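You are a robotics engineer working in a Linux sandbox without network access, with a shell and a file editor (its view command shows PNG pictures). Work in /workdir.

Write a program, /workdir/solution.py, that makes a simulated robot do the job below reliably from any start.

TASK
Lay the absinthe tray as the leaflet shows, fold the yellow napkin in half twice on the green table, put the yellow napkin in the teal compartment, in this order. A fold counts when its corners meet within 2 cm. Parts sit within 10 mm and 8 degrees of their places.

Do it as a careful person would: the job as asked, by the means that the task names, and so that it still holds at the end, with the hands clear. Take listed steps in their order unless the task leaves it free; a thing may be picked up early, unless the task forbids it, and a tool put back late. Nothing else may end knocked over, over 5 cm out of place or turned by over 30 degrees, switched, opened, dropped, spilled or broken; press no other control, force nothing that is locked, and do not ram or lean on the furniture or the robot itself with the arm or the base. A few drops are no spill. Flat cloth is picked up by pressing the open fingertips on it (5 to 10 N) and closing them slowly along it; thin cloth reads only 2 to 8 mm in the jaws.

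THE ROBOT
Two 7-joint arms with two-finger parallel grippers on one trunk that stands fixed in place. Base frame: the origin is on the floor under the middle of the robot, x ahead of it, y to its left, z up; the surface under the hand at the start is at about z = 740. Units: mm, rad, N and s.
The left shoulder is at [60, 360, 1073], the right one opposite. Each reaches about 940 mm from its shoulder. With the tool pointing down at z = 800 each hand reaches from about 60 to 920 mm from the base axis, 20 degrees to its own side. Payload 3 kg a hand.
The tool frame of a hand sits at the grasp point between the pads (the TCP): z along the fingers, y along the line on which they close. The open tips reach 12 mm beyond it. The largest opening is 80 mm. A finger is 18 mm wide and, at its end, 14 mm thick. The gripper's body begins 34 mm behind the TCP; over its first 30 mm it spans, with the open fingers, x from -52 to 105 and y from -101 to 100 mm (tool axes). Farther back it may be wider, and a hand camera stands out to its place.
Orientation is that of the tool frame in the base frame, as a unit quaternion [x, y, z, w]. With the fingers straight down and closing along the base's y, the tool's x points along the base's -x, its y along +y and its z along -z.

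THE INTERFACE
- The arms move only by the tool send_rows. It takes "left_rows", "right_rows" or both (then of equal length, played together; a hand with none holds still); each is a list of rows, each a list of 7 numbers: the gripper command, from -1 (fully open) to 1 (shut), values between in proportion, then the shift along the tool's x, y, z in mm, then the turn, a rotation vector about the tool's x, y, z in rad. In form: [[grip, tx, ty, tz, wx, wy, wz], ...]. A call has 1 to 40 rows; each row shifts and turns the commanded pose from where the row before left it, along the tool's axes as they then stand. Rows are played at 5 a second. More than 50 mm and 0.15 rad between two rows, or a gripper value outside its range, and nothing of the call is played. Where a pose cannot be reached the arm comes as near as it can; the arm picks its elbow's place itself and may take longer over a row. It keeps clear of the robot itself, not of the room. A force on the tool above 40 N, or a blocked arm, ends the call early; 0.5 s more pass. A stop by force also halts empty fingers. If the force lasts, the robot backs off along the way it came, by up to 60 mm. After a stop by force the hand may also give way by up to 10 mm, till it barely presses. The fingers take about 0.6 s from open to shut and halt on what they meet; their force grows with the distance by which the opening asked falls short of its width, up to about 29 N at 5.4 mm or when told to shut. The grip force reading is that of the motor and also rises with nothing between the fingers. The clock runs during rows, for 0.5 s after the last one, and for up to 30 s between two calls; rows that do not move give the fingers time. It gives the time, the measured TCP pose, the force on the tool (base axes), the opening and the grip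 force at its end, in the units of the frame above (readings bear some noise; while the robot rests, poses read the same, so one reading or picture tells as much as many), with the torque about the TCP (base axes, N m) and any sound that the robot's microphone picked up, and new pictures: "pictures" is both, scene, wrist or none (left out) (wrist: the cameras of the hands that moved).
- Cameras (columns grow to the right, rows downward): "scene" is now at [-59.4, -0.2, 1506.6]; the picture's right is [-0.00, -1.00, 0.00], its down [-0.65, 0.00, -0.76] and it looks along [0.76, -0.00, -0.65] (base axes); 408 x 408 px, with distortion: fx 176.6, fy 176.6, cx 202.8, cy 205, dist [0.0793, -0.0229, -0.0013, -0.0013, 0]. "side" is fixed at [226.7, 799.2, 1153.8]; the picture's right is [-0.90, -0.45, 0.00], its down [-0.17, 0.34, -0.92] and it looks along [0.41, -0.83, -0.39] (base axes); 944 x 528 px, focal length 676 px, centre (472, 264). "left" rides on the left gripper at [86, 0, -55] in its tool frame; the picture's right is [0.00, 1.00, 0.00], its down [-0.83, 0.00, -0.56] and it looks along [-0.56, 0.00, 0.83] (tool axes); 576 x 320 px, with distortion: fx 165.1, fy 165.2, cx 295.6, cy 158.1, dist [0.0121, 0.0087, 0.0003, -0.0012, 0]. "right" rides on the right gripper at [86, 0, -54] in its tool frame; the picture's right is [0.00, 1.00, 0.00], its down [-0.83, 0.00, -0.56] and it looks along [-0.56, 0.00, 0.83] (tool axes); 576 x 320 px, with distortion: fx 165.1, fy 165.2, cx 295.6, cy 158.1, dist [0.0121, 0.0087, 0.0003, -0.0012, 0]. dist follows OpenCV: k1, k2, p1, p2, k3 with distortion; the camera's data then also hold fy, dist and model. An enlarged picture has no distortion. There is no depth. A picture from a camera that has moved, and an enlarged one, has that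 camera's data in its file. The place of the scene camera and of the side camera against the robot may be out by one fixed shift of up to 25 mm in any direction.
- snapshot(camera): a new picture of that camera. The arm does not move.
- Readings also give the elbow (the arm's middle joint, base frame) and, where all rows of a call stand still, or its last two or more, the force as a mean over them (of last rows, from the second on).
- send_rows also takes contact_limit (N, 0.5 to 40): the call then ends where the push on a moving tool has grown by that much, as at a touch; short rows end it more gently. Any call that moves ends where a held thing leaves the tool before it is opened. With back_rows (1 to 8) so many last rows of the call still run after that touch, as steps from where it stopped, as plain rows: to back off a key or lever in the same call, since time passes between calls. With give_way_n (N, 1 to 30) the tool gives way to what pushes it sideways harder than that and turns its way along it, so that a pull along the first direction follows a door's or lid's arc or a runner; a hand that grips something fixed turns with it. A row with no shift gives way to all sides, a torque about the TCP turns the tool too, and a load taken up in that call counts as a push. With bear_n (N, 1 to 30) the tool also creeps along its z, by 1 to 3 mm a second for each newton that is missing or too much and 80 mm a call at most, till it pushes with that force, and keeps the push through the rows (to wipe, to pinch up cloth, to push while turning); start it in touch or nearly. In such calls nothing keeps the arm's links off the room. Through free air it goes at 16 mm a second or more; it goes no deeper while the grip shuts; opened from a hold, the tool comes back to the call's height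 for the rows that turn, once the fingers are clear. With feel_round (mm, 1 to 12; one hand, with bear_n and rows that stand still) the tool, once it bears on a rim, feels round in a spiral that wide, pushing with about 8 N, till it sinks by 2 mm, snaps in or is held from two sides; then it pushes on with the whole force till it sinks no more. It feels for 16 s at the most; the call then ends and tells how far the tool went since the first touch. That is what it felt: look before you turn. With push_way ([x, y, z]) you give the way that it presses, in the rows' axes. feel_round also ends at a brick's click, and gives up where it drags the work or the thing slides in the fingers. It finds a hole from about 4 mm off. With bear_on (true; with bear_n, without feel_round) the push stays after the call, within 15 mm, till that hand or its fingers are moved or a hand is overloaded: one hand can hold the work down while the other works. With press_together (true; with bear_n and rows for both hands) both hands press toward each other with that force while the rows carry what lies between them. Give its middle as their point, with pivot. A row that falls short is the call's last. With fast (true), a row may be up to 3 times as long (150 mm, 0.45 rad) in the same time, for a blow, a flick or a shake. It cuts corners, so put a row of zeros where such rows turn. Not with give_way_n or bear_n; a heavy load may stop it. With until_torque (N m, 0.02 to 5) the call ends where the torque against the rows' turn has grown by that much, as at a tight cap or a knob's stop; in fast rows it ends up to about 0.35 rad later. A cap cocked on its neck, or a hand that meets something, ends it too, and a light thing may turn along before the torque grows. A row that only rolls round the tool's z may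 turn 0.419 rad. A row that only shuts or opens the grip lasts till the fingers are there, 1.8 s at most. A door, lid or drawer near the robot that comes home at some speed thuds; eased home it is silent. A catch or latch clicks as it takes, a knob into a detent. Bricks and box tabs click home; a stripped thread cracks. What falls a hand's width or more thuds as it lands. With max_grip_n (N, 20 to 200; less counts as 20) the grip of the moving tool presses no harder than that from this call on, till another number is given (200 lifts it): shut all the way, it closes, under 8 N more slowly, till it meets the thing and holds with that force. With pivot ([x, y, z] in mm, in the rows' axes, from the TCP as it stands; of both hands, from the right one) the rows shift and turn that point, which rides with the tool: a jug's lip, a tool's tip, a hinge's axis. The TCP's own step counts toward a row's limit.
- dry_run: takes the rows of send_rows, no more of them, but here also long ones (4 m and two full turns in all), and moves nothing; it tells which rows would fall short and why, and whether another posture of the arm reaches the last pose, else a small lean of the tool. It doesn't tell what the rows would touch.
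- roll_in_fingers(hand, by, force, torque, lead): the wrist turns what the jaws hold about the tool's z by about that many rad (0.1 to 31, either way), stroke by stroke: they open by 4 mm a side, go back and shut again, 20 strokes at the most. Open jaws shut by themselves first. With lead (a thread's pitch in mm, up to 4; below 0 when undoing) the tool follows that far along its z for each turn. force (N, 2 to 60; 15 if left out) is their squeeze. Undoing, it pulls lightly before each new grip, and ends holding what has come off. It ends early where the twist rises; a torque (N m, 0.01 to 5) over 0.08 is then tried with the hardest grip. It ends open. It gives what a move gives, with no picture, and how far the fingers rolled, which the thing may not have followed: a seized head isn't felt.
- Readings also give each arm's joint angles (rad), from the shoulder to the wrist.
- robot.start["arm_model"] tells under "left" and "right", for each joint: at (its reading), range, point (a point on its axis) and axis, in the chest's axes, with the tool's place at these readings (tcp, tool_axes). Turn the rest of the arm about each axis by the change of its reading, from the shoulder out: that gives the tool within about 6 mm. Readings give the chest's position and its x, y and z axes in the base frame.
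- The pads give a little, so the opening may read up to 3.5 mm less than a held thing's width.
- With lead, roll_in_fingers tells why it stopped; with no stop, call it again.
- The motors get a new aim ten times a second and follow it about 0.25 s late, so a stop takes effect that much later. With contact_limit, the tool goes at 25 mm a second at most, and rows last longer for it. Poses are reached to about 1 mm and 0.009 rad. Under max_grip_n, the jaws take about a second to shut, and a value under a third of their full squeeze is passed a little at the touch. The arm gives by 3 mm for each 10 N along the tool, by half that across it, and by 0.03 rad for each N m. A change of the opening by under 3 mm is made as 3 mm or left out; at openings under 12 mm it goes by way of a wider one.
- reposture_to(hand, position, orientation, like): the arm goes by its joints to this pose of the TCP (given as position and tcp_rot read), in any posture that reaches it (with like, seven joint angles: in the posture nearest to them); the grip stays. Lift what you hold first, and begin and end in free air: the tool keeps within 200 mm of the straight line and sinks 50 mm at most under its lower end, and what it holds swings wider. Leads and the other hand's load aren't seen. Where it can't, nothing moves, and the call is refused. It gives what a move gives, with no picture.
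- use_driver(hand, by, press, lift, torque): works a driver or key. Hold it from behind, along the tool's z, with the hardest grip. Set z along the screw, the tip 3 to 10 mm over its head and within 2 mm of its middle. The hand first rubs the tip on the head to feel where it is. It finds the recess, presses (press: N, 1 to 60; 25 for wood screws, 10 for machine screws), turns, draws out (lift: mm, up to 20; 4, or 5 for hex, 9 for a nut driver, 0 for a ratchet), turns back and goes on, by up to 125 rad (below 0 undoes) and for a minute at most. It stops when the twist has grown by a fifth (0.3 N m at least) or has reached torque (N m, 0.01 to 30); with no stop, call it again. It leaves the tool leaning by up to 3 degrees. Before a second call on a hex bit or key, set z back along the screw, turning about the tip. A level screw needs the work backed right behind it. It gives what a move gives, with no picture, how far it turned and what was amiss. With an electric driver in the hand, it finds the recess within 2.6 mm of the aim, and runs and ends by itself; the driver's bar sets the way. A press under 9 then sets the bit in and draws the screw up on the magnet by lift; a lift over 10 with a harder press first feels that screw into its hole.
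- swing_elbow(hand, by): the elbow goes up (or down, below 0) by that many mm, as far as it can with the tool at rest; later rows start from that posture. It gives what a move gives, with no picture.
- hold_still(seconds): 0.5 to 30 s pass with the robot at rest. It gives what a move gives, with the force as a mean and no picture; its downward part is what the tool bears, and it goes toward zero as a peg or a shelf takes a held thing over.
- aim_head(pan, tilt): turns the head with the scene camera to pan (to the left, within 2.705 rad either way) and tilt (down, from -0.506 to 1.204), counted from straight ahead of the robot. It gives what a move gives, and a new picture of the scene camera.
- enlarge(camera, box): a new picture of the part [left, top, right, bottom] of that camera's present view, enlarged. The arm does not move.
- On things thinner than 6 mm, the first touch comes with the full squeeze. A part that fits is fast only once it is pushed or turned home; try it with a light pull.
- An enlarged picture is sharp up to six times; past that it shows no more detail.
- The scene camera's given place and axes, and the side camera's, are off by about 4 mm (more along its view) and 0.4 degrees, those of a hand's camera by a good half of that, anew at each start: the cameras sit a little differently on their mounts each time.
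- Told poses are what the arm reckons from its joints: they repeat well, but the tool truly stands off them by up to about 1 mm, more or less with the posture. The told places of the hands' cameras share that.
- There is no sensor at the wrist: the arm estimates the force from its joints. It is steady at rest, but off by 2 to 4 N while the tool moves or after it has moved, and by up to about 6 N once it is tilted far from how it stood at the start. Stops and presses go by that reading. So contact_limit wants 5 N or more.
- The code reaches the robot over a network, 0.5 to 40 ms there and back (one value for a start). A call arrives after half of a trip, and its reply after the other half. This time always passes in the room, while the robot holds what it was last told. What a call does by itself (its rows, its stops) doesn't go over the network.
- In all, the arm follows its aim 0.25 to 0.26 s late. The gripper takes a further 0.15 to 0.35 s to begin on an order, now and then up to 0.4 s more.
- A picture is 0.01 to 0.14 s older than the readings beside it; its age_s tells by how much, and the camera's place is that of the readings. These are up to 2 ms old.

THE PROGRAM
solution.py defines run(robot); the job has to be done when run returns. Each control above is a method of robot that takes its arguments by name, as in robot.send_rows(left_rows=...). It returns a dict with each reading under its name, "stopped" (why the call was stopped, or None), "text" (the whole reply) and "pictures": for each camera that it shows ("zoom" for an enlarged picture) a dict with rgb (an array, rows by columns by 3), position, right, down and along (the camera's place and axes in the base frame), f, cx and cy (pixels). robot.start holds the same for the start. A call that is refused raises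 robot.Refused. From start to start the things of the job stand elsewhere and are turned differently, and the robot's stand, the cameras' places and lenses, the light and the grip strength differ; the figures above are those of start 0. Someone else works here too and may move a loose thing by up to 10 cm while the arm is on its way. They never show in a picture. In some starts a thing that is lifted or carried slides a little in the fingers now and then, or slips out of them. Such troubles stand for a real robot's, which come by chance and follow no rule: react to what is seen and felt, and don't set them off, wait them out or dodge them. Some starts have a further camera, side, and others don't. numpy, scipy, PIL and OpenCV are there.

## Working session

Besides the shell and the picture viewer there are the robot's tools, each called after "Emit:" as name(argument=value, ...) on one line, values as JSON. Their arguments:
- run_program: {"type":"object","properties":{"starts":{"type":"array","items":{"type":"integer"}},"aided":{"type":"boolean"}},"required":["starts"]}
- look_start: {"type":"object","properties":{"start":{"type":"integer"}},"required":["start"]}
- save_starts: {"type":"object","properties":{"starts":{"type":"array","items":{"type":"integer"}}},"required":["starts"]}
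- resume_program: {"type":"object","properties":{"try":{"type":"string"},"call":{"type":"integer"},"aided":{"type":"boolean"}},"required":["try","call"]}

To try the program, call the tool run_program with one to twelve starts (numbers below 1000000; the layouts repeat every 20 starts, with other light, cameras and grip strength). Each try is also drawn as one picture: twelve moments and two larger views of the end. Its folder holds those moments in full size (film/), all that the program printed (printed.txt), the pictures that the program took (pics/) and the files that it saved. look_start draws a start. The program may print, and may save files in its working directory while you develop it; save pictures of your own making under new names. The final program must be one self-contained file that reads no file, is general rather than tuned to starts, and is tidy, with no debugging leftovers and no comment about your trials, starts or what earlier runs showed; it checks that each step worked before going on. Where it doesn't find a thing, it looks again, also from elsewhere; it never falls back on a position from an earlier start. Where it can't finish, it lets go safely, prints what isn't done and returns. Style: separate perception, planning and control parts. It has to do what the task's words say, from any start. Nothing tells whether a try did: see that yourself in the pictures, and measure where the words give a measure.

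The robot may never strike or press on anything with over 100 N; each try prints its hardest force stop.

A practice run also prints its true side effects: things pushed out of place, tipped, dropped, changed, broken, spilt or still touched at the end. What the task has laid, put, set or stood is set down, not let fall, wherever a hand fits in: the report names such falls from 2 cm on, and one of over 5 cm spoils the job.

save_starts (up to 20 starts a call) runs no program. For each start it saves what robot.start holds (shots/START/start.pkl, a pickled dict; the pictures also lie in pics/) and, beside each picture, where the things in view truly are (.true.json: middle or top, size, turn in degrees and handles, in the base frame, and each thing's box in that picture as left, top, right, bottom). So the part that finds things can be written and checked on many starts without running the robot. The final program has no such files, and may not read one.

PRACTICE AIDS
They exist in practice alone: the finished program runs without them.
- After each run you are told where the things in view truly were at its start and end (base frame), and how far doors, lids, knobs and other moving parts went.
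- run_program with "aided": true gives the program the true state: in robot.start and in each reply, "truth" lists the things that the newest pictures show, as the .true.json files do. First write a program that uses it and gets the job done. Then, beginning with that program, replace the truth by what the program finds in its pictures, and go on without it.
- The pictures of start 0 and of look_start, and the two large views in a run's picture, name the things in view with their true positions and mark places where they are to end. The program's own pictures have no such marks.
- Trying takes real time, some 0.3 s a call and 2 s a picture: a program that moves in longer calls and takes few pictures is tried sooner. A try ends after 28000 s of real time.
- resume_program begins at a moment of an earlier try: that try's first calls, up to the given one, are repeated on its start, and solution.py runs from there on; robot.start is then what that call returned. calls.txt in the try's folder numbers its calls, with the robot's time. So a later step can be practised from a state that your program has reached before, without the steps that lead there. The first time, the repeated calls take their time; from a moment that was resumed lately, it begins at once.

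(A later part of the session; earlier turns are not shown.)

```bash
cd /workdir && cat src/3_planning.py src/3b_cloth_planning.py
```

```text
# ======================================================================== planning

Grip = namedtuple('Grip', 'opening release narrowest widest')
Transfer = namedtuple('Transfer', 'cost name hand grasp release spin spot')

GRIPS = {
    'carafe': Grip(60, 56, 20, 34),
    'saucer': Grip(30, 20, 1.5, 12),
    'glass': Grip(80, 80, 60, 76),
    'spoon': Grip(30, 24, 5, 15),
    'cube': Grip(36, 26, 11, 21),
}
IMPOSSIBLE = 1000.0

HAND_BODY = np.concatenate([
    lattice((-28, 0, 28), np.linspace(-102, 102, 13), (-34,)),
    lattice((-30, 30), np.linspace(-102, 102, 9), (-70, -115)),
    lattice((0,), (-102, 106), (-70, -120)),
    lattice((74, 109), (-14, 14), (-48, -80)),
    lattice((55,), (0,), (-75,)),
    lattice((-37, 37), (-88,), (-150,)),
    ring(46, -145, 8), ring(50, -180, 8)])
WRIST_RADIUS = 70
UPPER_ARM, FOREARM = 326.6, 392.8


def finger_points(opening):
    half = opening / 2
    side = np.concatenate([lattice((-9, 9), (half, half + 14), (12,)),
                           lattice((-9, 9), (half + 15,), (-6,)),
                           lattice((-10, 10), (half + 26,), (-28,))])
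    return np.concatenate([side, side * [1, -1, 1]])


def outline_points(name):
    """Points round the foot of a part's prisms, in its own frame."""
    return np.concatenate([
        (lattice((-length, 0, length), (-width, width), (0,))[:, None]
         + ring(rounding, 0, 12) + [x, y, 0]).reshape(-1, 3).round(1)
        for x, y, length, width, rounding, _ in SOLIDS[name]])


def load_points(name, held):
    """The same points in the frame of a tool that has the given pose in the part's frame."""
    return (outline_points(name) - held[:3]) @ tool_axes(held)


def wrist_centres(hand, poses):
    along = tool_axes(poses)[..., 2]
    hub = poses[..., :3] - 207 * along
    inward = shoulder(hand) - hub
    inward -= along * np.sum(inward * along, axis=-1, keepdims=True)
    return hub + 88 * inward / np.linalg.norm(inward, axis=-1, keepdims=True)


def penalty(room, least, ample):
    """Nothing with ample room, growing as the room shrinks, prohibitive below the least."""
    return 4 * (np.maximum(0, ample - room) / (ample - least)) ** 2 + IMPOSSIBLE * (room < least)


def strain(hand, poses):
    """The cost of poses near the limits of the arm, taken with its elbow up."""
    arm = wrist_centres(hand, poses) - shoulder(hand)
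    stretch = np.linalg.norm(arm, axis=-1)
    twist = np.abs(wrist_twist(hand, poses))
    cosine = (FOREARM ** 2 + stretch ** 2 - UPPER_ARM ** 2) / (2 * FOREARM * stretch)
    forearm_dip = np.arccos(np.minimum(cosine, 1)) - np.arcsin(arm[..., 2] / stretch) + 12 * DEG
    along = tool_axes(poses)[..., 2]
    outward = np.sum(along[..., :2] * arm[..., :2], axis=-1) / np.hypot(arm[..., 0], arm[..., 1])
    bend = np.arctan2(-along[..., 2], outward) - forearm_dip
    return (penalty(719 - stretch, 4, 30) + penalty(stretch, 218, 280) + penalty(bend, -0.45, 0.05)
            + penalty(164 * DEG - twist, 8 * DEG, 40 * DEG) + 0.1 * twist)


def within_reach(hand, pose):
    """The pose, leaned toward the shoulder no more than the arm needs."""
    away = bearing(pose[:3] - shoulder(hand)) - pose[3]
    for lean in np.arange(0, 36, 4) * DEG:
        leaned = wound(hand, pose + lean * np.array([0, 0, 0, 0, math.cos(away), -math.sin(away)]))
        if np.linalg.norm(wrist_centres(hand, leaned) - shoulder(hand)) < 705:
            break
    return leaned


def pinch_pose(point, depth, yaw=0.0, pitch=0.0, roll=0.0):
    """The pose whose pads hold the point so far beyond the TCP."""
    pose = pose_at(point, yaw, pitch, roll)
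    return shifted(pose, -depth * tool_axes(pose)[:, 2])


def grasps(name, on_rest, to_table):
    """The ways to hold a part: pose to take it, pose to let it go (in its frame), and cost."""
    if name == 'saucer':
        # Held by its sloping wall it hangs askew, so the hand leans out to level it.
        for side, pitch, roll in itertools.product((1, -1), (0, -12, 12), (36, 29, 22)):
            take = pinch_pose((0, 48 * side, 10), 12, 0, pitch * DEG, 22 * DEG * side)
            sin, cos, askew = math.sin(roll * DEG), math.cos(roll * DEG), (51 - roll) * DEG
            height = 52.9 * cos - 28.2 * sin + 37 * math.sin(askew) + 9 * math.cos(askew)
            leave = pose_at((take[0], 54 * side, height), 0, pitch * DEG, roll * DEG * side)
            yield take, leave, abs(pitch) / 4 + (36 - roll) / 4
        return
    point, depth, tip_gap = {'carafe': ((0, 0, 92), 0, 0), 'glass': ((0, 0, 118), 0, 0),
                             'spoon': ((-40, 0, 2), 7.5, 1), 'cube': ((0, 0, 10), 5, 3)}[name]
    for yaw in (math.pi, 0) if name == 'spoon' else (0,):
        for pitch in np.array([0, 10, -10, 20, -20, 28, -28]) * DEG:
            deep = pinch_pose(point, depth, yaw, pitch)
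            lowest = tip_gap + 12 * math.cos(pitch) + 9 * abs(math.sin(pitch))
            shallow = shifted(deep, UP * max(0, lowest - deep[2]))
            take, leave = deep if on_rest else shallow, shallow if to_table or not on_rest else deep
            yield take, leave, (pitch / (14 * DEG)) ** 2 + (name == 'spoon' and yaw == 0)


def spins(count):
    return np.arange(count) * 2 * math.pi / count


def spun(frame, spin):
    return np.asarray(frame) + [0, 0, 0, spin]


class Linkage:
    """The joints of one arm, which follows a path with the least motion of them."""

    TWISTING = np.array([0, 0, 1, 0, 0.6, 0, 0])
    CAUTION = np.array([2.5, 1, 2.5, 0.2, 2.5, 1, 1])

    def __init__(self, hand, start):
        model, chest = start['arm_model'][hand], np.array(start['chest position'])
        self.hand, self.rest = hand, np.array(model['at'])
        self.points, self.tcp = model['point'] + chest, model['tcp'] + chest
        self.axes = np.array([unit(axis) for axis in model['axis']])
        self.tool, (self.low, self.high) = np.array(model['tool_axes']).T, np.array(model['range']).T

    def forward(self, angles):
        """The tool's place and axes, and the Jacobian (in metres)."""
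        turn, shift, points, axes = np.eye(3), np.zeros(3), [], []
        joints = Rotation.from_rotvec(self.axes * (angles - self.rest)[:, None]).as_matrix()
        for point, axis, joint in zip(self.points, self.axes, joints):
            points.append(turn @ point + shift)
            axes.append(turn @ axis)
            shift, turn = shift + turn @ (point - joint @ point), turn @ joint
        tcp = turn @ self.tcp + shift
        return tcp, turn @ self.tool, np.hstack([np.cross(axes, tcp - points) / 1000, axes]).T

    def stepped(self, angles, place, axes):
        """The angles one step nearer to a pose, and the way they can change under a still tool."""
        here, turned, jacobian = self.forward(angles)
        error = np.append((place - here) / 1000, cv2.Rodrigues(axes @ turned.T)[0])
        left, gains, right = np.linalg.svd(jacobian)
        step = error @ left * gains / (gains ** 2 + 1e-4) @ right[:6]
        return angles + step / max(1, np.abs(step).max() / 0.3), right[6]

    def unwinding(self, angles, place, axes):
        """The postures on the way to the least twisted one for a pose."""
        postures = []
        for _ in range(120):
            before, (angles, free) = angles, self.stepped(angles, place, axes)
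            push = np.exp(4 * (angles - self.high)) - np.exp(4 * (self.low - angles))
            angles = angles - free * np.clip(0.4 * free @ (angles * self.TWISTING + 2 * push),
                                             -0.06, 0.06)
            postures.append(angles)
            if np.abs(angles - before).max() < 0.006:
                break
        return postures

    def natural(self, pose):
        way, side = bearing(pose[:3] - shoulder(self.hand)), SIDE[self.hand]
        guess = np.array([-side * way, 0.3, 0, 2.0, 0, 0.8, side * (pose[3] - way)])
        return self.unwinding(guess, pose[:3], tool_axes(pose))[-1]

    def rehearsal(self, angles, path):
        """The cost of coming near the ends of the joints along a path."""
        path = np.array(path)
        path, leeway = divided(path, step_counts(path, 30, 0.1)), math.inf
        for pose, axes in zip(path, tool_axes(path)):
            for _ in range(2):
                angles, _ = self.stepped(angles, pose[:3], axes)
            room = np.minimum(angles - self.low, self.high - angles) / self.CAUTION
            leeway = min(leeway, room.min())
        return penalty(max(leeway, 0.04), 0.04, 0.3) + 40 * (leeway < 0.04)


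class Planner:
    """Chooses grasps and routes among the things of the scene, a dict of frames by name."""

    def __init__(self, scene, linkages):
        self.scene, self.linkages = scene, linkages

    def goal(self, name):
        """Where a part belongs, on the part under it as that stands now."""
        scene, yaw = self.scene, self.scene['tray'][3]
        if name in ('carafe', 'saucer'):
            return placed(scene['tray'], (*(SMALL_RING if name == 'carafe' else LARGE_RING), 0))
        if name == 'glass':
            return np.array([*scene['saucer'][:3] + UP * SAUCER_FLOOR, yaw])
        rim = [*scene['glass'][:3] + UP * HEIGHT['glass'], yaw]
        return placed(rim, (-BLADE_MIDDLE, 0, 0, 0) if name == 'spoon' else (0, 0, BLADE_TOP, 0))

    def misfit(self, name):
        """How far a part is from its goal: in place, in height and in turn."""
        frame, goal = self.scene[name], self.goal(name)
        turn = wrap(frame[3] - goal[3], 2 * math.pi / SYMMETRY[name])
        return distance(frame, goal), abs(frame[2] - goal[2]), abs(turn) * (SYMMETRY[name] < 24)

    def prisms(self, points, skip):
        """For each prism near the points: their distances beside it and over its top."""
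        low, high = points[..., :2].reshape(-1, 2).min(0), points[..., :2].reshape(-1, 2).max(0)
        for name, frame in self.scene.items():
            outside = np.linalg.norm(np.clip(frame[:2], low, high) - frame[:2])
            if name in skip or (outside > 400 and name != 'table'):
                continue
            local = seen_from(frame, points)
            for x, y, length, width, rounding, top in SOLIDS[name]:
                dx, dy = np.abs(local[..., 0] - x) - length, np.abs(local[..., 1] - y) - width
                beside = (np.hypot(np.maximum(dx, 0), np.maximum(dy, 0))
                          + np.minimum(np.maximum(dx, dy), 0) - rounding)
                yield beside, local[..., 2] - top

    def gaps(self, points, skip=()):
        """For each prism near the points: their distances from it."""
        for beside, over in self.prisms(points, skip):
            yield (np.hypot(np.maximum(beside, 0), np.maximum(over, 0))
                   + np.minimum(np.maximum(beside, over), 0))

    @staticmethod
    def hand_points(hand, poses, tool_points):
        """The wrist, then the given points of the tool, at each of the poses."""
        points = poses[:, None, :3] + np.einsum('kij,nj->kni', tool_axes(poses), tool_points)
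        return np.concatenate([wrist_centres(hand, poses)[:, None], points], axis=1)

    def crowding(self, hand, poses, opening, skip=()):
        """The cost of poses that bring the hand close to things."""
        points = self.hand_points(hand, poses, np.concatenate([HAND_BODY, finger_points(opening)]))
        cost, body = np.zeros(len(poses)), len(HAND_BODY) + 1
        for gap in self.gaps(points, skip):
            gap[:, 0] -= WRIST_RADIUS
            cost += penalty(gap[:, :body].min(axis=1), 3, 28)
            cost += penalty(gap[:, body:].min(axis=1), -1, 7)
        return cost

    def best_spins(self, hand, frame, local, turns, opening, skip):
        """Costs and turns about a thing's axis for a pose in its frame: a few good, unlike ones."""
        poses = wound(hand, [placed(spun(frame, turn), local) for turn in turns])
        cost = np.maximum(strain(hand, poses), strain(hand, shifted(poses, UP * 60)))
        if cost.min() < IMPOSSIBLE:
            cost += self.crowding(hand, poses, opening, skip)
        chosen = []
        while cost.min() < IMPOSSIBLE and len(chosen) < 3:
            chosen.append((cost.min(), turns[cost.argmin()]))
            cost[np.abs(wrap(turns - chosen[-1][1])) < 40 * DEG] = IMPOSSIBLE
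        return chosen

    def release_pose(self, move, held):
        target = self.goal(move.name) if move.spot is None else move.spot
        return wound(move.hand, placed(spun(target, move.spin), held))

    def carrying_cost(self, move):
        linkage = self.linkages[move.hand]
        start = shifted(wound(move.hand, placed(self.scene[move.name], move.grasp)), UP * 50)
        end = self.release_pose(move, move.release)
        path = self.route(move.hand, start, shifted(end, UP * 35), linkage.natural(start), 30,
                          load_points(move.name, move.release), (move.name,))
        return linkage.rehearsal(linkage.natural(start), [*path, end, shifted(end, UP * 90)])

    def transfer(self, name, spot=None, bound=IMPOSSIBLE):
        """The best way for one hand to bring a part to its goal, or to a spot on the table."""
        frame, grip, turns = self.scene[name], GRIPS[name], spins(SYMMETRY[name])
        target = self.goal(name) if spot is None else spot
        on_rest = name == 'spoon' and frame[2] > TABLE + 10
        ways, options, best = grasps(name, on_rest, spot is not None), [], None
        for hand, (take, leave, cost) in itertools.product(HANDS, ways):
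            takes = self.best_spins(hand, frame, take, turns, grip.opening,
                                    (name, 'rest') if on_rest else (name,))
            leaves = takes and self.best_spins(hand, target, leave, turns, grip.release, (name,))
            options += [Transfer(cost + taking + leaving, name, hand, placed((0, 0, 0, turn), take),
                                 leave, spin, spot)
                        for (taking, turn), (leaving, spin) in itertools.product(takes, leaves)]
        for option in sorted(options, key=lambda option: option.cost)[:12]:
            if option.cost < bound - 0.5:
                option = option._replace(cost=option.cost + self.carrying_cost(option))
                if option.cost < bound:
                    best, bound = option, option.cost
        return best

    def free_spots(self, name, napkin):
        """Clear spots that both arms reach, the most promising first."""
        front, frame, goal = self.scene['table'][0], self.scene[name], self.goal(name)
        size = np.linalg.norm(outline_points(name), axis=1).max()
        spots = lattice(np.arange(front + size + 35, 760, 30), np.arange(-300, 301, 30), (TABLE,))
        cost = sum(np.linalg.norm(spots[:, :2] - end[:2], axis=1) for end in (frame, goal)) / 150
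        for hand in HANDS:
            cost += penalty(830 - np.linalg.norm(spots[:, :2] - shoulder(hand)[:2], axis=1), 0, 90)
        for beside, over in self.prisms(spots, (name, 'table')):
            cost += penalty(beside - size, 8, 40 if over[0] > -30 else 110)
        inside = np.array([cv2.pointPolygonTest(napkin[:, :2].astype('f4'), tuple(spot[:2]), True)
                           for spot in spots])
        cost += 1.5 * (inside > 0) + 4 * (np.abs(inside) < size + 12)
        spots[:, 2] += inside > 0
        return [spots[i] for i in np.argsort(cost)[:4] if cost[i] < IMPOSSIBLE]

    def next_transfer(self, name, napkin):
        """Straight to the goal if one hand does that with ease, else to where the other takes over."""
        best = self.transfer(name)
        if best and best.cost < 12:
            return best
        bound = best.cost - 6 if best else IMPOSSIBLE
        turns = spins(8) if name == 'spoon' else [self.scene['tray'][3]]
        for point, turn in itertools.product(self.free_spots(name, napkin), turns):
            spot = np.array([*point, turn])
            first = self.transfer(name, spot, bound)
            second = first and Planner({**self.scene, name: spot}, self.linkages).transfer(
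                name, bound=bound - first.cost)
            if second:
                best, bound = first, first.cost + second.cost
        if best is None:
            raise Trouble(f'no way to bring the {name} to its place')
        return best

    def route(self, hand, start, goal, angles, opening, load=(), skip=()):
        """Poses from start to goal that keep the hand and its load (tool points) off all things."""
        tool = np.concatenate([HAND_BODY, finger_points(opening), np.reshape(load, (-1, 3))])
        middle, best = (start + goal) / 2, (math.inf, None)
        detours = [np.zeros(3), *ring(90, 0, 6), *ring(190, 0, 8)]
        for detour, share in itertools.product(detours, (0.5, 0.1, 0.9)):
            via = shifted(middle, detour)
            via[3:] = start[3:] + share * (goal[3:] - start[3:])
            corners = np.array([start, via, goal])
            path = np.vstack([start, divided(corners, step_counts(corners, 30, 0.14))])
            rise = np.zeros(len(path))
            for beside, over in self.prisms(self.hand_points(hand, path, tool), skip):
                beside[:, 0] -= WRIST_RADIUS
                over[:, 0] -= WRIST_RADIUS
                rise = np.maximum(rise, np.where(beside < 24, 16 - over, 0).max(axis=1))
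            height = path[:, 2] + ndimage.maximum_filter1d(rise, 3)
            path[:, 2] = np.minimum(np.maximum.accumulate(height),
                                    np.maximum.accumulate(height[::-1])[::-1])
            climb = path[:, 2].max() - max(start[2], goal[2])
            effort = strain(hand, path).max() - strain(hand, np.array([start, goal])).max()
            cost = len(path) * 0.3 + climb / (12 if len(load) else 40) + max(0, effort)
            if cost < best[0]:
                path = np.vstack([path, goal])
                winding = self.linkages[hand].rehearsal(angles, [start, *path])
                best = min(best, (cost + winding, path), key=lambda option: option[0])
                if climb < 15 and effort + winding < 1:
                    break
        return best[1]


def pair_paths(frames, holds):
    """Both hands ride as one body: the paths of poses in its frame along a list of frames."""
    paths = {}
    for hand, hold in holds.items():
        path = np.array([placed(frame, hold) for frame in frames])
        path[:, 3] += wound(hand, path[0])[3] - path[0, 3]
        paths[hand] = list(path)
    return paths


class ClothPlanner:
    """Where the hands go for each fold, and for taking the folded napkin to the tray.

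    A fold is made by pinching the crease at both ends, lifting it till both halves hang, and
    laying them down again. The two creases lie at 45 degrees to the table's front edge, so
    that the loose corners end up pointing to that edge, where they can be taken together.
    """

    FIRST_WAY, SECOND_WAY = -45 * DEG, 45 * DEG
    FIRST_LAYING = [(-180, 0, 172, 0), (-180, 0, 150, 0), (-120, 0, 97, 0), (0, 0, 6, 0)]
    TRAY_LAYING = [(-185, 0, 230), (-185, 0, 190), (-140, 0, 150), (-50, 0, 60), (0, 0, 8)]
    HANGING = np.array([(x * width, y, z) for z, width in ((60, 70), (100, 108), (150, 60), (205, 0))
                        for x in (-1, 0, 1) for y in (-20, 20)], float)

    def __init__(self, planner):
        self.planner, self.scene = planner, planner.scene

    def hand_cost(self, paths, opening):
        return sum((strain(hand, np.array(path))
                    + self.planner.crowding(hand, np.array(path), opening, ('table',))).max()
                   for hand, path in paths.items())

    def cloth_cost(self, points, skip=('table',)):
        return sum(8 * (max(0, 35 - gap.min()) / 35) ** 2 for gap in self.planner.gaps(points, skip))

    @staticmethod
    def side_pinches(corners):
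        """The frame of the first crease, and the hands on its ends."""
        near_left, near_right, far_right, far_left = corners
        way = bearing(far_left - near_left + far_right - near_right)
        frame = np.array([*corners.mean(axis=0)[:2], TABLE + 13, way])
        holds = {}
        for hand, middle in zip(HANDS, ((near_left + far_left) / 2, (near_right + far_right) / 2)):
            x, y, _ = seen_from(frame, middle)
            holds[hand] = pose_at((x, y - 20 * SIDE[hand], 0), -SIDE[hand] * math.pi / 2)
        return frame, holds

    def room_making(self, corners):
        """How far to the left the flat napkin has to slide for both hands to fit over its sides."""
        frame, holds = self.side_pinches(corners)
        slides = np.arange(-150, 151, 30)
        costs = [self.hand_cost(pair_paths([placed(frame, (0, slide, 0, 0))], holds), 60)
                 + self.cloth_cost(corners + [0, slide, 2]) * (slide != 0)
                 + 2 * (slide != 0) + abs(slide) / 100 for slide in slides]
        if min(costs) >= IMPOSSIBLE:
            raise Unfinished('there is no room to take the napkin')
        return slides[np.argmin(costs)]

    @staticmethod
    def crease_pinches(strip):
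        """The hands across a strip, whose frame lies mid on its open edges, x to the crease."""
        return {'left': wound('left', placed(strip, (3, -1, 0, 0, 15 * DEG, 0))),
                'right': wound('right', placed(strip, (128, -1, 0, math.pi, 15 * DEG, 0)))}

    @staticmethod
    def swerving(swerve):
        """The second laying. Its sideways start evens out the sag at the strip's open edges."""
        return [(-210, -swerve, 185, 0), (-210, -swerve, 140, 0), (-200, -swerve, 130, 0),
                (-150, -swerve / 2, 92, 0), (-105, 0, 55, 0), (-45, 0, 8, 0), (0, 0, 8, 0)]

    def lane(self, x, z, way, laying, holds, postures, cost_of):
        """The frame in which a laying keeps best off the things on either side."""
        nearest, options = self.scene['table'][0] + x, []
        for end in lattice(nearest + np.arange(0, 121, 40), range(-200, 201, 20), (z,), (way,)):
            detour = abs(end[1] + 25) / 100 + (end[0] - nearest) / 80 + max(0, 540 - end[0]) / 40
            options.append((cost_of(end) + detour, end))
        bound, best = IMPOSSIBLE, None
        for cost, end in sorted(options, key=lambda option: option[0]):
            if cost < bound:
                paths = pair_paths(placed(end, laying), holds)
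                cost += self.hand_cost(paths, 30) + sum(
                    self.planner.linkages[hand].rehearsal(angles, [pose, *paths[hand]])
                    for hand, (pose, angles) in postures.items())
                if cost < bound:
                    bound, best = cost, end
        if best is None:
            raise Unfinished('there is no room to fold the napkin')
        return best

    def first_lane(self, holds, postures):
        def cost_of(end):
            strip = placed(end, (-130, 0, 2, 0))
            pinches = {hand: [pose] for hand, pose in self.crease_pinches(strip).items()}
            return (self.hand_cost(pinches, 60)
                    + self.cloth_cost(placed(end, lattice(range(-200, 26, 25), (-155, 155), (-8,)))))
        return self.lane(204, TABLE + 13, self.FIRST_WAY, self.FIRST_LAYING, holds, postures, cost_of)

    def second_lane(self, holds, postures):
        def cost_of(end):
            closed = placed(end, (0, -80, 0))
            pushes = [pose_at(closed - [x, 0, 0]) for x in (0, 90)]
            clamp = pose_at((self.scene['table'][0], closed[1], TABLE + 15), math.pi / 2, 0, 0.4)
            return (self.hand_cost({'right': [*pushes, clamp]}, 44)
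                    + self.cloth_cost(placed(end, lattice(range(-225, 1, 25), (-115, 85), (-10,)))))
        laying = self.swerving(30)[:1] + self.swerving(65)
        return self.lane(198, TABLE + 15.5, self.SECOND_WAY, laying, holds, postures, cost_of)

    def edge_clamp(self, tip, lean):
        """Paths that bring one finger under the corners that overhang the table, and shut on them."""
        front, wide = self.scene['table'][0], 80
        overhang, deep = front - tip[0], min(28, wide * math.sin(lean) - 9)
        out = max(8, overhang + 2 - deep * math.tan(lean))

        def lower_tip(before, z, opening):
            pose = pinch_pose((front - before, tip[1], TABLE + z), 12, math.pi / 2, 0, lean)
            return np.append(shifted(pose, -tool_axes(pose)[:, 1] * max(opening, 4) / 2), opening)

        under = lower_tip(max(out, overhang + 10), -deep, wide)
        above = shifted(under, (30, 0, 160))
        above[5] /= 2
        closing = [lower_tip(out, -deep, wide), lower_tip(max(6, out - 8), -0.35 * deep, wide),
                   lower_tip(8, 1, wide - 10), lower_tip(6, 6, 16), lower_tip(6, 6, 0)]
        return [above, shifted(under, UP * 50), under], closing

    @staticmethod
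    def peeling(clamp):
        """From the clamp up and over the table, till the napkin hangs."""
        return [shifted([*clamp[:5], clamp[5] * lean], by) for by, lean in (
            ((3, 0, 30), 1), ((40, 0, 110), 0.55), ((110, 0, 200), 0.15), ((150, 0, 250), 0))]

    def tray_laying(self):
        """The right hand's path along the best diagonal of the compartment."""
        tray, linkage, options = self.scene['tray'], self.planner.linkages['right'], []
        for way in tray[3] + spins(4) + math.pi / 4:
            end = np.array([*placed(tray, COMPARTMENT) + 52 * heading(way) + UP * 14, way])
            path = np.array([within_reach('right', placed(end, (*point, -math.pi / 2, 0, 0)))
                             for point in self.TRAY_LAYING])
            path[:, 3] = np.unwrap(path[:, 3])
            dense = divided(path, step_counts(path, 30, 1))
            cloth = self.planner.hand_points('right', path[:2] * [1, 1, 1, 1, 0, 0], self.HANGING)
            lying = placed(end, lattice((-52,), (-106, 106), (20, 60)))
            cost = (self.hand_cost({'right': [path[0], *dense, shifted(path[-1], UP * 60)]}, 50)
                    + 3 * self.cloth_cost(np.vstack([*cloth[:, 1:], lying]), ('table', 'tray'))
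                    + linkage.rehearsal(linkage.natural(path[0]), path)
                    + 5 * np.abs(path[:, 4:]).max())
            options.append((cost, list(path)))
        cost, path = min(options, key=lambda option: option[0])
        if cost >= IMPOSSIBLE:
            raise Trouble('no way to lay the napkin in the compartment')
        return path
```

```bash
cd /workdir && cat src/4_control.py src/5_task.py src/6_cloth.py
```

```text
# ======================================================================== control

class Arms:
    """Turns paths into rows. A path is a list of poses, each with or without a jaw opening."""

    def __init__(self, robot):
        self.robot = robot
        self.reading = robot.start
        self.asked = {hand: self.opening(hand) for hand in HANDS}
        self.linkages = {hand: Linkage(hand, robot.start) for hand in HANDS}

    def pose(self, hand):
        turn = Rotation.from_quat(self.reading[hand + '_tcp_rot']) * Rotation.from_euler('y', math.pi)
        angles = turn.as_euler('ZYX') * [1, -1, -1]
        return wound(hand, [*self.reading[hand + '_position'], *angles])

    def opening(self, hand):
        return self.reading[hand + '_opening']

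    def angles(self, hand):
        return np.array(self.reading[hand + '_joint angles'])

    def play(self, paths, step=45, turn=0.14, jaw_step=80, rest=0, **options):
        """Plays the paths of one or both hands in step; returns why they were stopped, or None."""
        lines = {}
        for hand, path in paths.items():
            line = [np.append(self.pose(hand), self.asked[hand])]
            for pose in path:
                line.append(np.append(pose, line[-1][6])[:7])
            lines[hand] = np.array(line)
        counts = np.max([np.maximum(step_counts(line, step, turn),
                                    np.ceil(np.abs(np.diff(line[:, 6])) / jaw_step).astype(int))
                         for line in lines.values()], axis=0)
        rows = {hand: self.rows(np.vstack([line[0], divided(line, counts), *[line[-1]] * rest]))
                for hand, line in lines.items()}
        for first in range(0, counts.sum() + rest, 40):
            chunk = {hand + '_rows': rows[hand][first:first + 40] for hand in rows}
            self.reading = self.robot.send_rows(**chunk, **options)
            for hand in rows:
                self.asked[hand] = 40 * (1 - chunk[hand + '_rows'][-1][0])
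            if self.reading['stopped']:
                return self.reading['stopped']
        return None

    @staticmethod
    def rows(line):
        axes = tool_axes(line)
        shifts = np.einsum('kji,kj->ki', axes[:-1], np.diff(line[:, :3], axis=0))
        turns = Rotation.from_matrix(np.einsum('kji,kjl->kil', axes[:-1], axes[1:])).as_rotvec()
        return np.column_stack([np.clip(1 - line[1:, 6] / 40, -1, 1), shifts, turns]).tolist()

    def move(self, paths, slack=5, **options):
        """As play, for moves that have to arrive."""
        stopped = self.play(paths, **options)
        if stopped:
            raise Trouble(stopped)
        for hand, path in paths.items():
            if np.linalg.norm(self.pose(hand)[:3] - path[-1][:3]) > slack:
                raise Trouble(f'the {hand} hand fell short')

    def nudge(self, shifts, **options):
        return self.play({hand: [shifted(self.pose(hand), by)] for hand, by in shifts.items()},
                         **options)

    def jaws(self, hands, opening, jaw_step=80, rest=2, **options):
        """Opens or shuts the fingers in place; a first touch may end a call, so it is repeated."""
        for _ in range(3):
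            if not self.play({hand: [np.append(self.pose(hand), opening)] for hand in hands},
                             jaw_step=jaw_step, rest=rest, **options):
                break

    def wait(self, hands, rows, **options):
        self.nudge({hand: np.zeros(3) for hand in hands}, rest=rows - 1, **options)

    def press(self, hand, force, touch):
        """Presses down with a force, which the arm's give of about 2 N per mm tells best."""
        start = self.pose(hand)[2]
        depth = start - touch + 0.8
        self.nudge({hand: -UP * depth}, step=3, rest=2)
        given = depth - (start - self.pose(hand)[2])
        self.nudge({hand: -UP * (force / 2 - given)}, rest=2)

    def reposture(self, hand, pose, like):
        try:
            self.reading = self.robot.reposture_to(
                hand=hand, position=pose[:3].tolist(), like=like.tolist(),
                orientation=Rotation.from_matrix(tool_axes(pose)).as_quat().tolist())
        except self.robot.Refused:
            return False
        return True

    def unwind(self, hand, stride=0.3):
        """Long moves wind an arm toward the ends of its joints; this takes the twist out."""
        pose, reached, linkage = self.pose(hand), self.angles(hand), self.linkages[hand]
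        for posture in linkage.unwinding(reached, *linkage.forward(reached)[:2]):
            if np.abs(posture - reached).max() > stride:
                reached = posture
                if not self.reposture(hand, pose, posture):
                    break

    def can_follow(self, hand, path):
        line = np.array([np.append(self.pose(hand), 80), *path])
        reply = self.robot.dry_run(**{hand + '_rows': self.rows(line)})
        return 'fall short' not in reply['text']


# ======================================================================== the job

def parking(hand):
    return pose_at((380, 540 * SIDE[hand], 1050))


class Worker:
    """What all steps share: the arms, the eyes and what is known of the scene."""

    def __init__(self, robot):
        self.arms = Arms(robot)
        self.eyes = Eyes(robot, self.arms)
        self.scene = self.eyes.scene
        self.planner = Planner(self.scene, self.arms.linkages)

    def travel(self, hand, pose, opening=None, load=(), skip=(), **options):
        """Takes a hand to a pose by a clear route; the jaws change only once it is there."""
        self.arms.unwind(hand)
        start = self.arms.pose(hand)
        path = list(self.planner.route(hand, start, wound(hand, pose), self.arms.angles(hand),
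                                       self.arms.opening(hand), load, skip))
        if opening is not None:
            path.append(np.append(path[-1], opening))
        self.arms.move({hand: path}, turn=0.145, rest=1, **options)
        self.arms.unwind(hand)

    def park(self, *hands):
        for hand in hands:
            if np.linalg.norm(self.arms.pose(hand)[:3] - parking(hand)[:3]) > 20:
                self.travel(hand, parking(hand))

    def withdraw(self):
        """Lifts both empty hands straight out from among the things."""
        for hand in HANDS:
            pose = self.arms.pose(hand)
            if pose[2] < 930:
                self.arms.play({hand: [shifted(pose, UP * 30),
                                       within_reach(hand, shifted(pose, UP * (940 - pose[2])))]},
                               step=25)

    def survey(self, offset=0):
        """Looks over the whole table from above the height of all things on it."""
        arms, views = self.arms, []
        arms.play({hand: [np.append(shifted(arms.pose(hand), UP * (1060 - arms.pose(hand)[2])), 80)]
                   for hand in HANDS})
        for x in (400, 560, 720):
            stations = {hand: pose_at((x + offset, y + offset, 1060), 0, -19 * DEG)
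                        for hand, y in zip(HANDS, (270, -290))}
            arms.play({hand: [pose] for hand, pose in stations.items()}, rest=1)
            views += [self.eyes.overview(hand) for hand in HANDS]
        self.eyes.take_stock(views)

    def persist(self, what, step, tries):
        """Repeats a step until it reports that it is done, looking anew after each trouble."""
        for attempt in range(tries):
            try:
                if step():
                    return
            except Trouble as trouble:
                print(f'{what}: {trouble}; looking again')
                self.withdraw()
                self.survey(offset=(-30, 30, 0)[attempt % 3])
        raise Unfinished(what)


class TrayLayer:
    """Puts the parts on the tray."""

    def __init__(self, worker):
        self.worker, self.arms, self.eyes = worker, worker.arms, worker.eyes
        self.scene, self.planner = worker.scene, worker.planner

    def lay(self, name):
        """One transfer toward the goal; True once the part is seen in its place."""
        move = self.planner.next_transfer(name, self.eyes.napkin)
        self.worker.park(OTHER[move.hand])
        if not self.approach(move):
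            return False
        self.pick(move)
        self.put(move)
        place, height, turn = self.planner.misfit(name)
        return place < 6 and height < 8 and turn < 5 * DEG

    def grasp_pose(self, move):
        return wound(move.hand, placed(self.scene[move.name], move.grasp))

    def approach(self, move):
        """Comes down over the part, looking on the way; False if it has to be planned anew."""
        name, hand, grip = move.name, move.hand, GRIPS[move.name]
        over_top = HEIGHT[name] + 14 - move.grasp[2]
        planned = self.scene[name].copy()
        for height in (110, 25, 25, 25):
            before = self.scene[name].copy()
            hover = shifted(self.grasp_pose(move), UP * (over_top + height))
            if height > 50:
                self.worker.travel(hand, within_reach(hand, hover), grip.opening)
            else:
                self.arms.move({hand: [hover]}, step=30, rest=1)
            now = self.eyes.find(hand, name, 300 if height > 50 else 150)
            if distance(planned, now) > 12 or abs(wrap(now[3] - planned[3])) > 12 * DEG:
                break
            if height < 50 and distance(before, now) < 3.5:
                return True
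        return False

    def pick(self, move):
        name, hand, arms = move.name, move.hand, self.arms
        grasp = self.grasp_pose(move)
        arms.move({hand: [shifted(grasp, UP * (HEIGHT[name] + 22 - move.grasp[2]))]}, step=10)
        arms.play({hand: [grasp]}, step=5, contact_limit=6)
        if arms.pose(hand)[2] > grasp[2] + 4:
            arms.play({hand: [grasp]}, step=3, contact_limit=6)
        if arms.pose(hand)[2] > grasp[2] + 4:
            raise Trouble(f'the fingers met something over the {name}')
        arms.jaws([hand], 0, jaw_step=6)
        self.check_hold(move)

    def check_hold(self, move):
        grip = GRIPS[move.name]
        if not grip.narrowest <= self.arms.opening(move.hand) <= grip.widest:
            raise Trouble(f'the {move.name} is not in the fingers')

    def put(self, move):
        name, hand, arms = move.name, move.hand, self.arms
        held, lift = move.release, 70 if name == 'saucer' else 30
        load = load_points(name, held)
        try:
            arms.move({hand: [shifted(arms.pose(hand), UP * lift)]}, step=10)
            self.check_hold(move)
            self.worker.travel(hand, shifted(self.planner.release_pose(move, held), UP * 35), load=load,
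                               skip=(name,), step=30)
            self.check_hold(move)
            held = self.eyes.before_setting_down(hand, name, held, move.spot is None)
            release = self.planner.release_pose(move, held)
            arms.move({hand: [shifted(release, UP * 22)]}, step=10)
            self.check_hold(move)
        except Trouble:
            self.set_down_here(hand)
            raise
        self.lower(hand, release)
        self.eyes.dev(hand, name, 'down')
        arms.jaws([hand], GRIPS[name].release, jaw_step=4)
        self.scene[name] = spun(self.planner.goal(name) if move.spot is None else move.spot,
                                move.spin)
        away = shifted(release, -tool_axes(release)[:, 2] * 22 if name == 'saucer' else UP * 22)
        arms.move({hand: [away]}, step=5)
        hover = shifted(away, UP * (HEIGHT[name] + 60 - held[2]))
        arms.play({hand: [np.append(within_reach(hand, hover), 60)]}, step=25, rest=1)
        self.eyes.find(hand, name, 200)

    def lower(self, hand, pose):
        self.arms.play({hand: [pose]}, step=3, contact_limit=5)
        if self.arms.pose(hand)[2] > pose[2] + 2:
            self.arms.play({hand: [pose]}, step=2, contact_limit=5)

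    def set_down_here(self, hand):
        """Lowers whatever the fingers still hold until it rests, and lets it go."""
        if self.arms.opening(hand) > 1.5:
            pose = self.arms.pose(hand)
            self.lower(hand, shifted(pose, UP * (TABLE + 16 - pose[2])))
            self.arms.jaws([hand], min(80, self.arms.opening(hand) + 20), jaw_step=4)


class NapkinFolder:
    """Folds the napkin twice and takes it to the tray."""

    def __init__(self, worker):
        self.worker, self.arms, self.eyes = worker, worker.arms, worker.eyes
        self.scene, self.planner = worker.scene, ClothPlanner(worker.planner)
        self.middle = None

    def look_from_above(self, hand, point, yaw, height):
        """Sets a hand's camera straight over a point."""
        pose = pose_at(point + UP * height, yaw, -19 * DEG)
        self.worker.park(OTHER[hand])
        self.worker.travel(hand, within_reach(hand, shifted(pose, -tool_axes(pose) @ (86, 0, -55))), 80)

    def holds(self, way):
        """The frame midway between the hands, and their poses in it."""
        poses = {hand: self.arms.pose(hand) for hand in HANDS}
        frame = np.array([*(poses['left'] + poses['right'])[:3] / 2, way])
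        return frame, {hand: seen_from(frame, pose) for hand, pose in poses.items()}

    def postures(self):
        return {hand: (self.arms.pose(hand), self.arms.angles(hand)) for hand in HANDS}

    def carry(self, frames, holds, **options):
        self.arms.move(pair_paths(frames, holds), slack=12, **options)

    def let_go(self):
        self.arms.jaws(HANDS, 30, jaw_step=15, rest=0)
        self.arms.nudge({hand: UP * 60 for hand in HANDS})
        self.arms.nudge({hand: UP * 120 for hand in HANDS})

    def check_pinches(self, least):
        """Lets the cloth down again unless each hand has enough of it."""
        if any(self.arms.opening(hand) < thickness for hand, thickness in least.items()):
            self.arms.nudge({hand: UP * (TABLE + 18 - self.arms.pose(hand)[2]) for hand in HANDS},
                            step=10)
            self.let_go()
            return False
        return True

    def slide_flat(self, corners, slide):
        """Draws the flat napkin sideways under the open fingertips."""
        arms, hand = self.arms, 'left' if slide > 0 else 'right'
        frame, holds = self.planner.side_pinches(corners)
        pose = wound(hand, placed(frame, holds[hand]))
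        self.worker.park(OTHER[hand])
        self.worker.travel(hand, shifted(pose, UP * 50), 80)
        arms.move({hand: [shifted(pose, UP * 6)]}, step=25, rest=2)
        arms.press(hand, 5, TABLE + 13.5)
        arms.nudge({hand: slide * heading(frame[3] + math.pi / 2)}, step=8, bear_n=5)
        arms.nudge({hand: UP * 80}, step=20)
        self.eyes.napkin = corners + [0, slide, 0]

    def fold_first(self):
        arms = self.arms
        self.look_from_above('left', self.eyes.napkin.mean(axis=0), 0, 380)
        corners = self.eyes.flat_napkin('left', self.eyes.napkin.mean(axis=0))
        slide = self.planner.room_making(corners)
        if slide:
            self.slide_flat(corners, slide)
            return False
        frame, holds = self.planner.side_pinches(corners)
        for hand, path in pair_paths([shifted(frame, UP * 190)], holds).items():
            self.worker.travel(hand, path[0], 60)
        frame, holds = self.planner.side_pinches(self.eyes.napkin_sides(corners))
        laying = placed(self.planner.first_lane(holds, self.postures()), self.planner.FIRST_LAYING)
        self.carry([shifted(frame, UP * 50), shifted(frame, UP * 4)], holds, step=30)
        arms.wait(HANDS, 6, bear_n=7)
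        arms.jaws(HANDS, 0, jaw_step=4, rest=0, bear_n=7)
        arms.wait(HANDS, 3)
        frame, holds = self.holds(frame[3])
        arms.nudge({hand: UP * 30 for hand in HANDS}, step=15)
        self.eyes.corners('pinch1')
        if not self.check_pinches({'left': 0.5, 'right': 0.5}):
            return False
        hanging = shifted(frame, UP * 172)
        self.carry([hanging], holds, step=15)
        self.carry([(hanging + laying[0]) / 2, laying[0]], holds, step=20, turn=0.08, rest=3)
        self.carry(laying[1:], holds, step=48)
        self.let_go()
        self.middle = placed(laying[-1], (-55, 0, -18))
        return True

    def pinch_crease(self, strip):
        """Pinches up a ridge at the open edges, then takes that ridge at the first crease too."""
        arms, pinches = self.arms, self.planner.crease_pinches(strip)
        across = heading(strip[3])
        self.worker.travel('left', shifted(pinches['left'], UP * 150 - 60 * across), 60)
        self.worker.travel('right', shifted(pinches['right'], UP * 150 + 40 * across), 46)
        for heights in ((60, 82), (24, 46), (19, 41)):
            arms.move({hand: [shifted(pinches[hand], UP * z)] for hand, z in zip(HANDS, heights)},
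                      step=30, rest=2 * (heights[0] < 20))
        arms.press('left', 7, TABLE + 15.2)
        arms.jaws(['left'], 0, jaw_step=4, rest=3)
        arms.nudge({'left': UP * 28.5}, step=10, rest=2)
        arms.nudge({'right': -UP * 22}, step=11, rest=2)
        arms.press('right', 3, TABLE + 15.6)
        arms.jaws(['right'], 0, jaw_step=4, rest=3)
        arms.nudge({'right': UP * 1.5})
        height = arms.pose('right')[2] + 25 - strip[2]
        arms.play({hand: [shifted(pose, UP * height)] for hand, pose in pinches.items()}, step=10)

    def fold_second(self):
        arms = self.arms
        self.look_from_above('left', self.middle, -45 * DEG, 260)
        strip = self.eyes.strip('left', self.middle)
        self.pinch_crease(strip)
        self.eyes.corners('pinch2')
        if not self.check_pinches({'left': 2.3, 'right': 2.1}):
            return False
        way, across = strip[3] + math.pi / 2, heading(strip[3])
        frame, holds = self.holds(way)
        hanging = placed(frame, (-20, 0, TABLE + 190.5 - frame[2], 0))
        self.carry([hanging], holds, step=15, rest=2)
        arms.nudge({'left': -12 * across, 'right': 12 * across}, step=1, contact_limit=5)
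        frame, holds = self.holds(way)
        end = self.planner.second_lane(holds, self.postures())
        for attempt, swerve in enumerate((30, 50, 65, 40, 65, 55, 30, 60)):
            laying = placed(end, self.planner.swerving(swerve))
            if attempt:
                lifting = placed(end, [(-105, -15, 100, 0), (-155, -swerve, 185, 0)])
                self.carry([*lifting, laying[0]], holds, step=25, rest=3)
                for hand in HANDS:
                    arms.unwind(hand, stride=0.15)
            else:
                self.carry(laying[:1], holds, step=20, turn=0.07, rest=3)
            self.carry(laying[1:], holds, step=15)
            if self.eyes.corner_spread(placed(end, (-150, 70, -14))) < 12 + attempt:
                break
        self.let_go()
        self.middle = placed(end, (-75, -5, -10))
        return True

    def push_to_edge(self):
        """Slides the folded napkin, by its closed corner, till the loose corners overhang."""
        arms, front = self.arms, self.scene['table'][0]
        self.look_from_above('right', self.middle - [30, 0, 0], 0, 300)
        loose, closed = self.eyes.folded('right', self.middle - [30, 0, 0])
        back = unit((closed - loose) * [1, 1, 0])
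        pose = pose_at((*closed[:2], TABLE + 13.5), bearing(back))
        self.worker.travel('right', shifted(pose, 8 * back + UP * 50), 44)
        arms.move({'right': [shifted(pose, 8 * back + UP * 8)]}, step=25)
        arms.move({'right': [shifted(pose, 8 * back)]}, step=4)
        offset = loose - self.eyes.loose_corners_from_head(loose)
        pose = shifted(pose, -13 * back)
        for _ in range(4):
            missing = (loose[0] - front + 36) / back[0]
            if missing < 3:
                break
            pose = shifted(pose, -missing * back)
            arms.move({'right': [pose]}, step=8)
            loose = self.eyes.loose_corners_from_head(loose - missing * back) + offset
        arms.move({'right': [shifted(pose, 15 * back), shifted(pose, 15 * back + UP * 100)]}, step=20)
        self.middle = (loose + pose[:3]) / 2
        return loose

    def clamp(self, loose):
        """Takes all four loose corners at the table's edge; False if some are missed."""
        arms, front = self.arms, self.scene['table'][0]
        self.worker.travel('right', pose_at((front + 25, loose[1], TABLE + 150), math.pi / 2), 80)
        tip = self.eyes.overhang('right', loose)
        for lean in np.array([32, 27, 22, 19]) * DEG:
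            approach, closing = self.planner.edge_clamp(tip, lean)
            if arms.can_follow('right', approach + closing):
                break
        else:
            raise Unfinished('the napkin cannot be reached at the edge of the table')
        arms.move({'right': approach}, step=25)
        arms.play({'right': closing}, step=4, jaw_step=6)
        arms.jaws(['right'], 0, rest=4)
        log('clamp lean %.0f' % (lean / DEG), 'open', arms.opening('right'))
        if arms.opening('right') > 2.5:
            return True
        arms.play({'right': closing[::-1] + approach[::-1]}, step=10, jaw_step=10)
        return False

    def stow(self):
        arms = self.arms
        if not self.clamp(self.push_to_edge()):
            return False
        path = self.planner.tray_laying()
        log('tray laying', seen_from(self.scene['tray'], path[-1]), path[0])
        arms.move({'right': self.planner.peeling(arms.pose('right'))}, step=15, rest=2)
        self.worker.travel('right', path[0], load=self.planner.HANGING, step=25)
        arms.wait(['right'], 3)
        self.eyes.headshot(path[0][:3] - UP * 100, 320, 'hangX')
        arms.move({'right': path[1:]}, step=15, slack=10)
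        arms.play({'right': [np.append(path[-1], 76)]}, rest=4)
        arms.move({'right': [shifted(path[-1], UP * 60)]}, step=10, slack=10)
        middle = placed(self.scene['tray'], COMPARTMENT)
        self.look_from_above('right', middle, 0, 300)
        return self.eyes.napkin_in_tray('right', middle)


def run(robot):
    worker = Worker(robot)
    layer, folder = TrayLayer(worker), NapkinFolder(worker)
    try:
        worker.survey()
        for name in PARTS:
            worker.persist(f'the {name} is not laid', lambda: layer.lay(name), 10)
        worker.persist('the napkin is not folded', folder.fold_first, 5)
        worker.persist('the napkin is folded only once', folder.fold_second, 3)
        worker.persist('the napkin is not in the compartment', folder.stow, 3)
    except Unfinished as what:
        print('Not done:', what)
    worker.withdraw()
```

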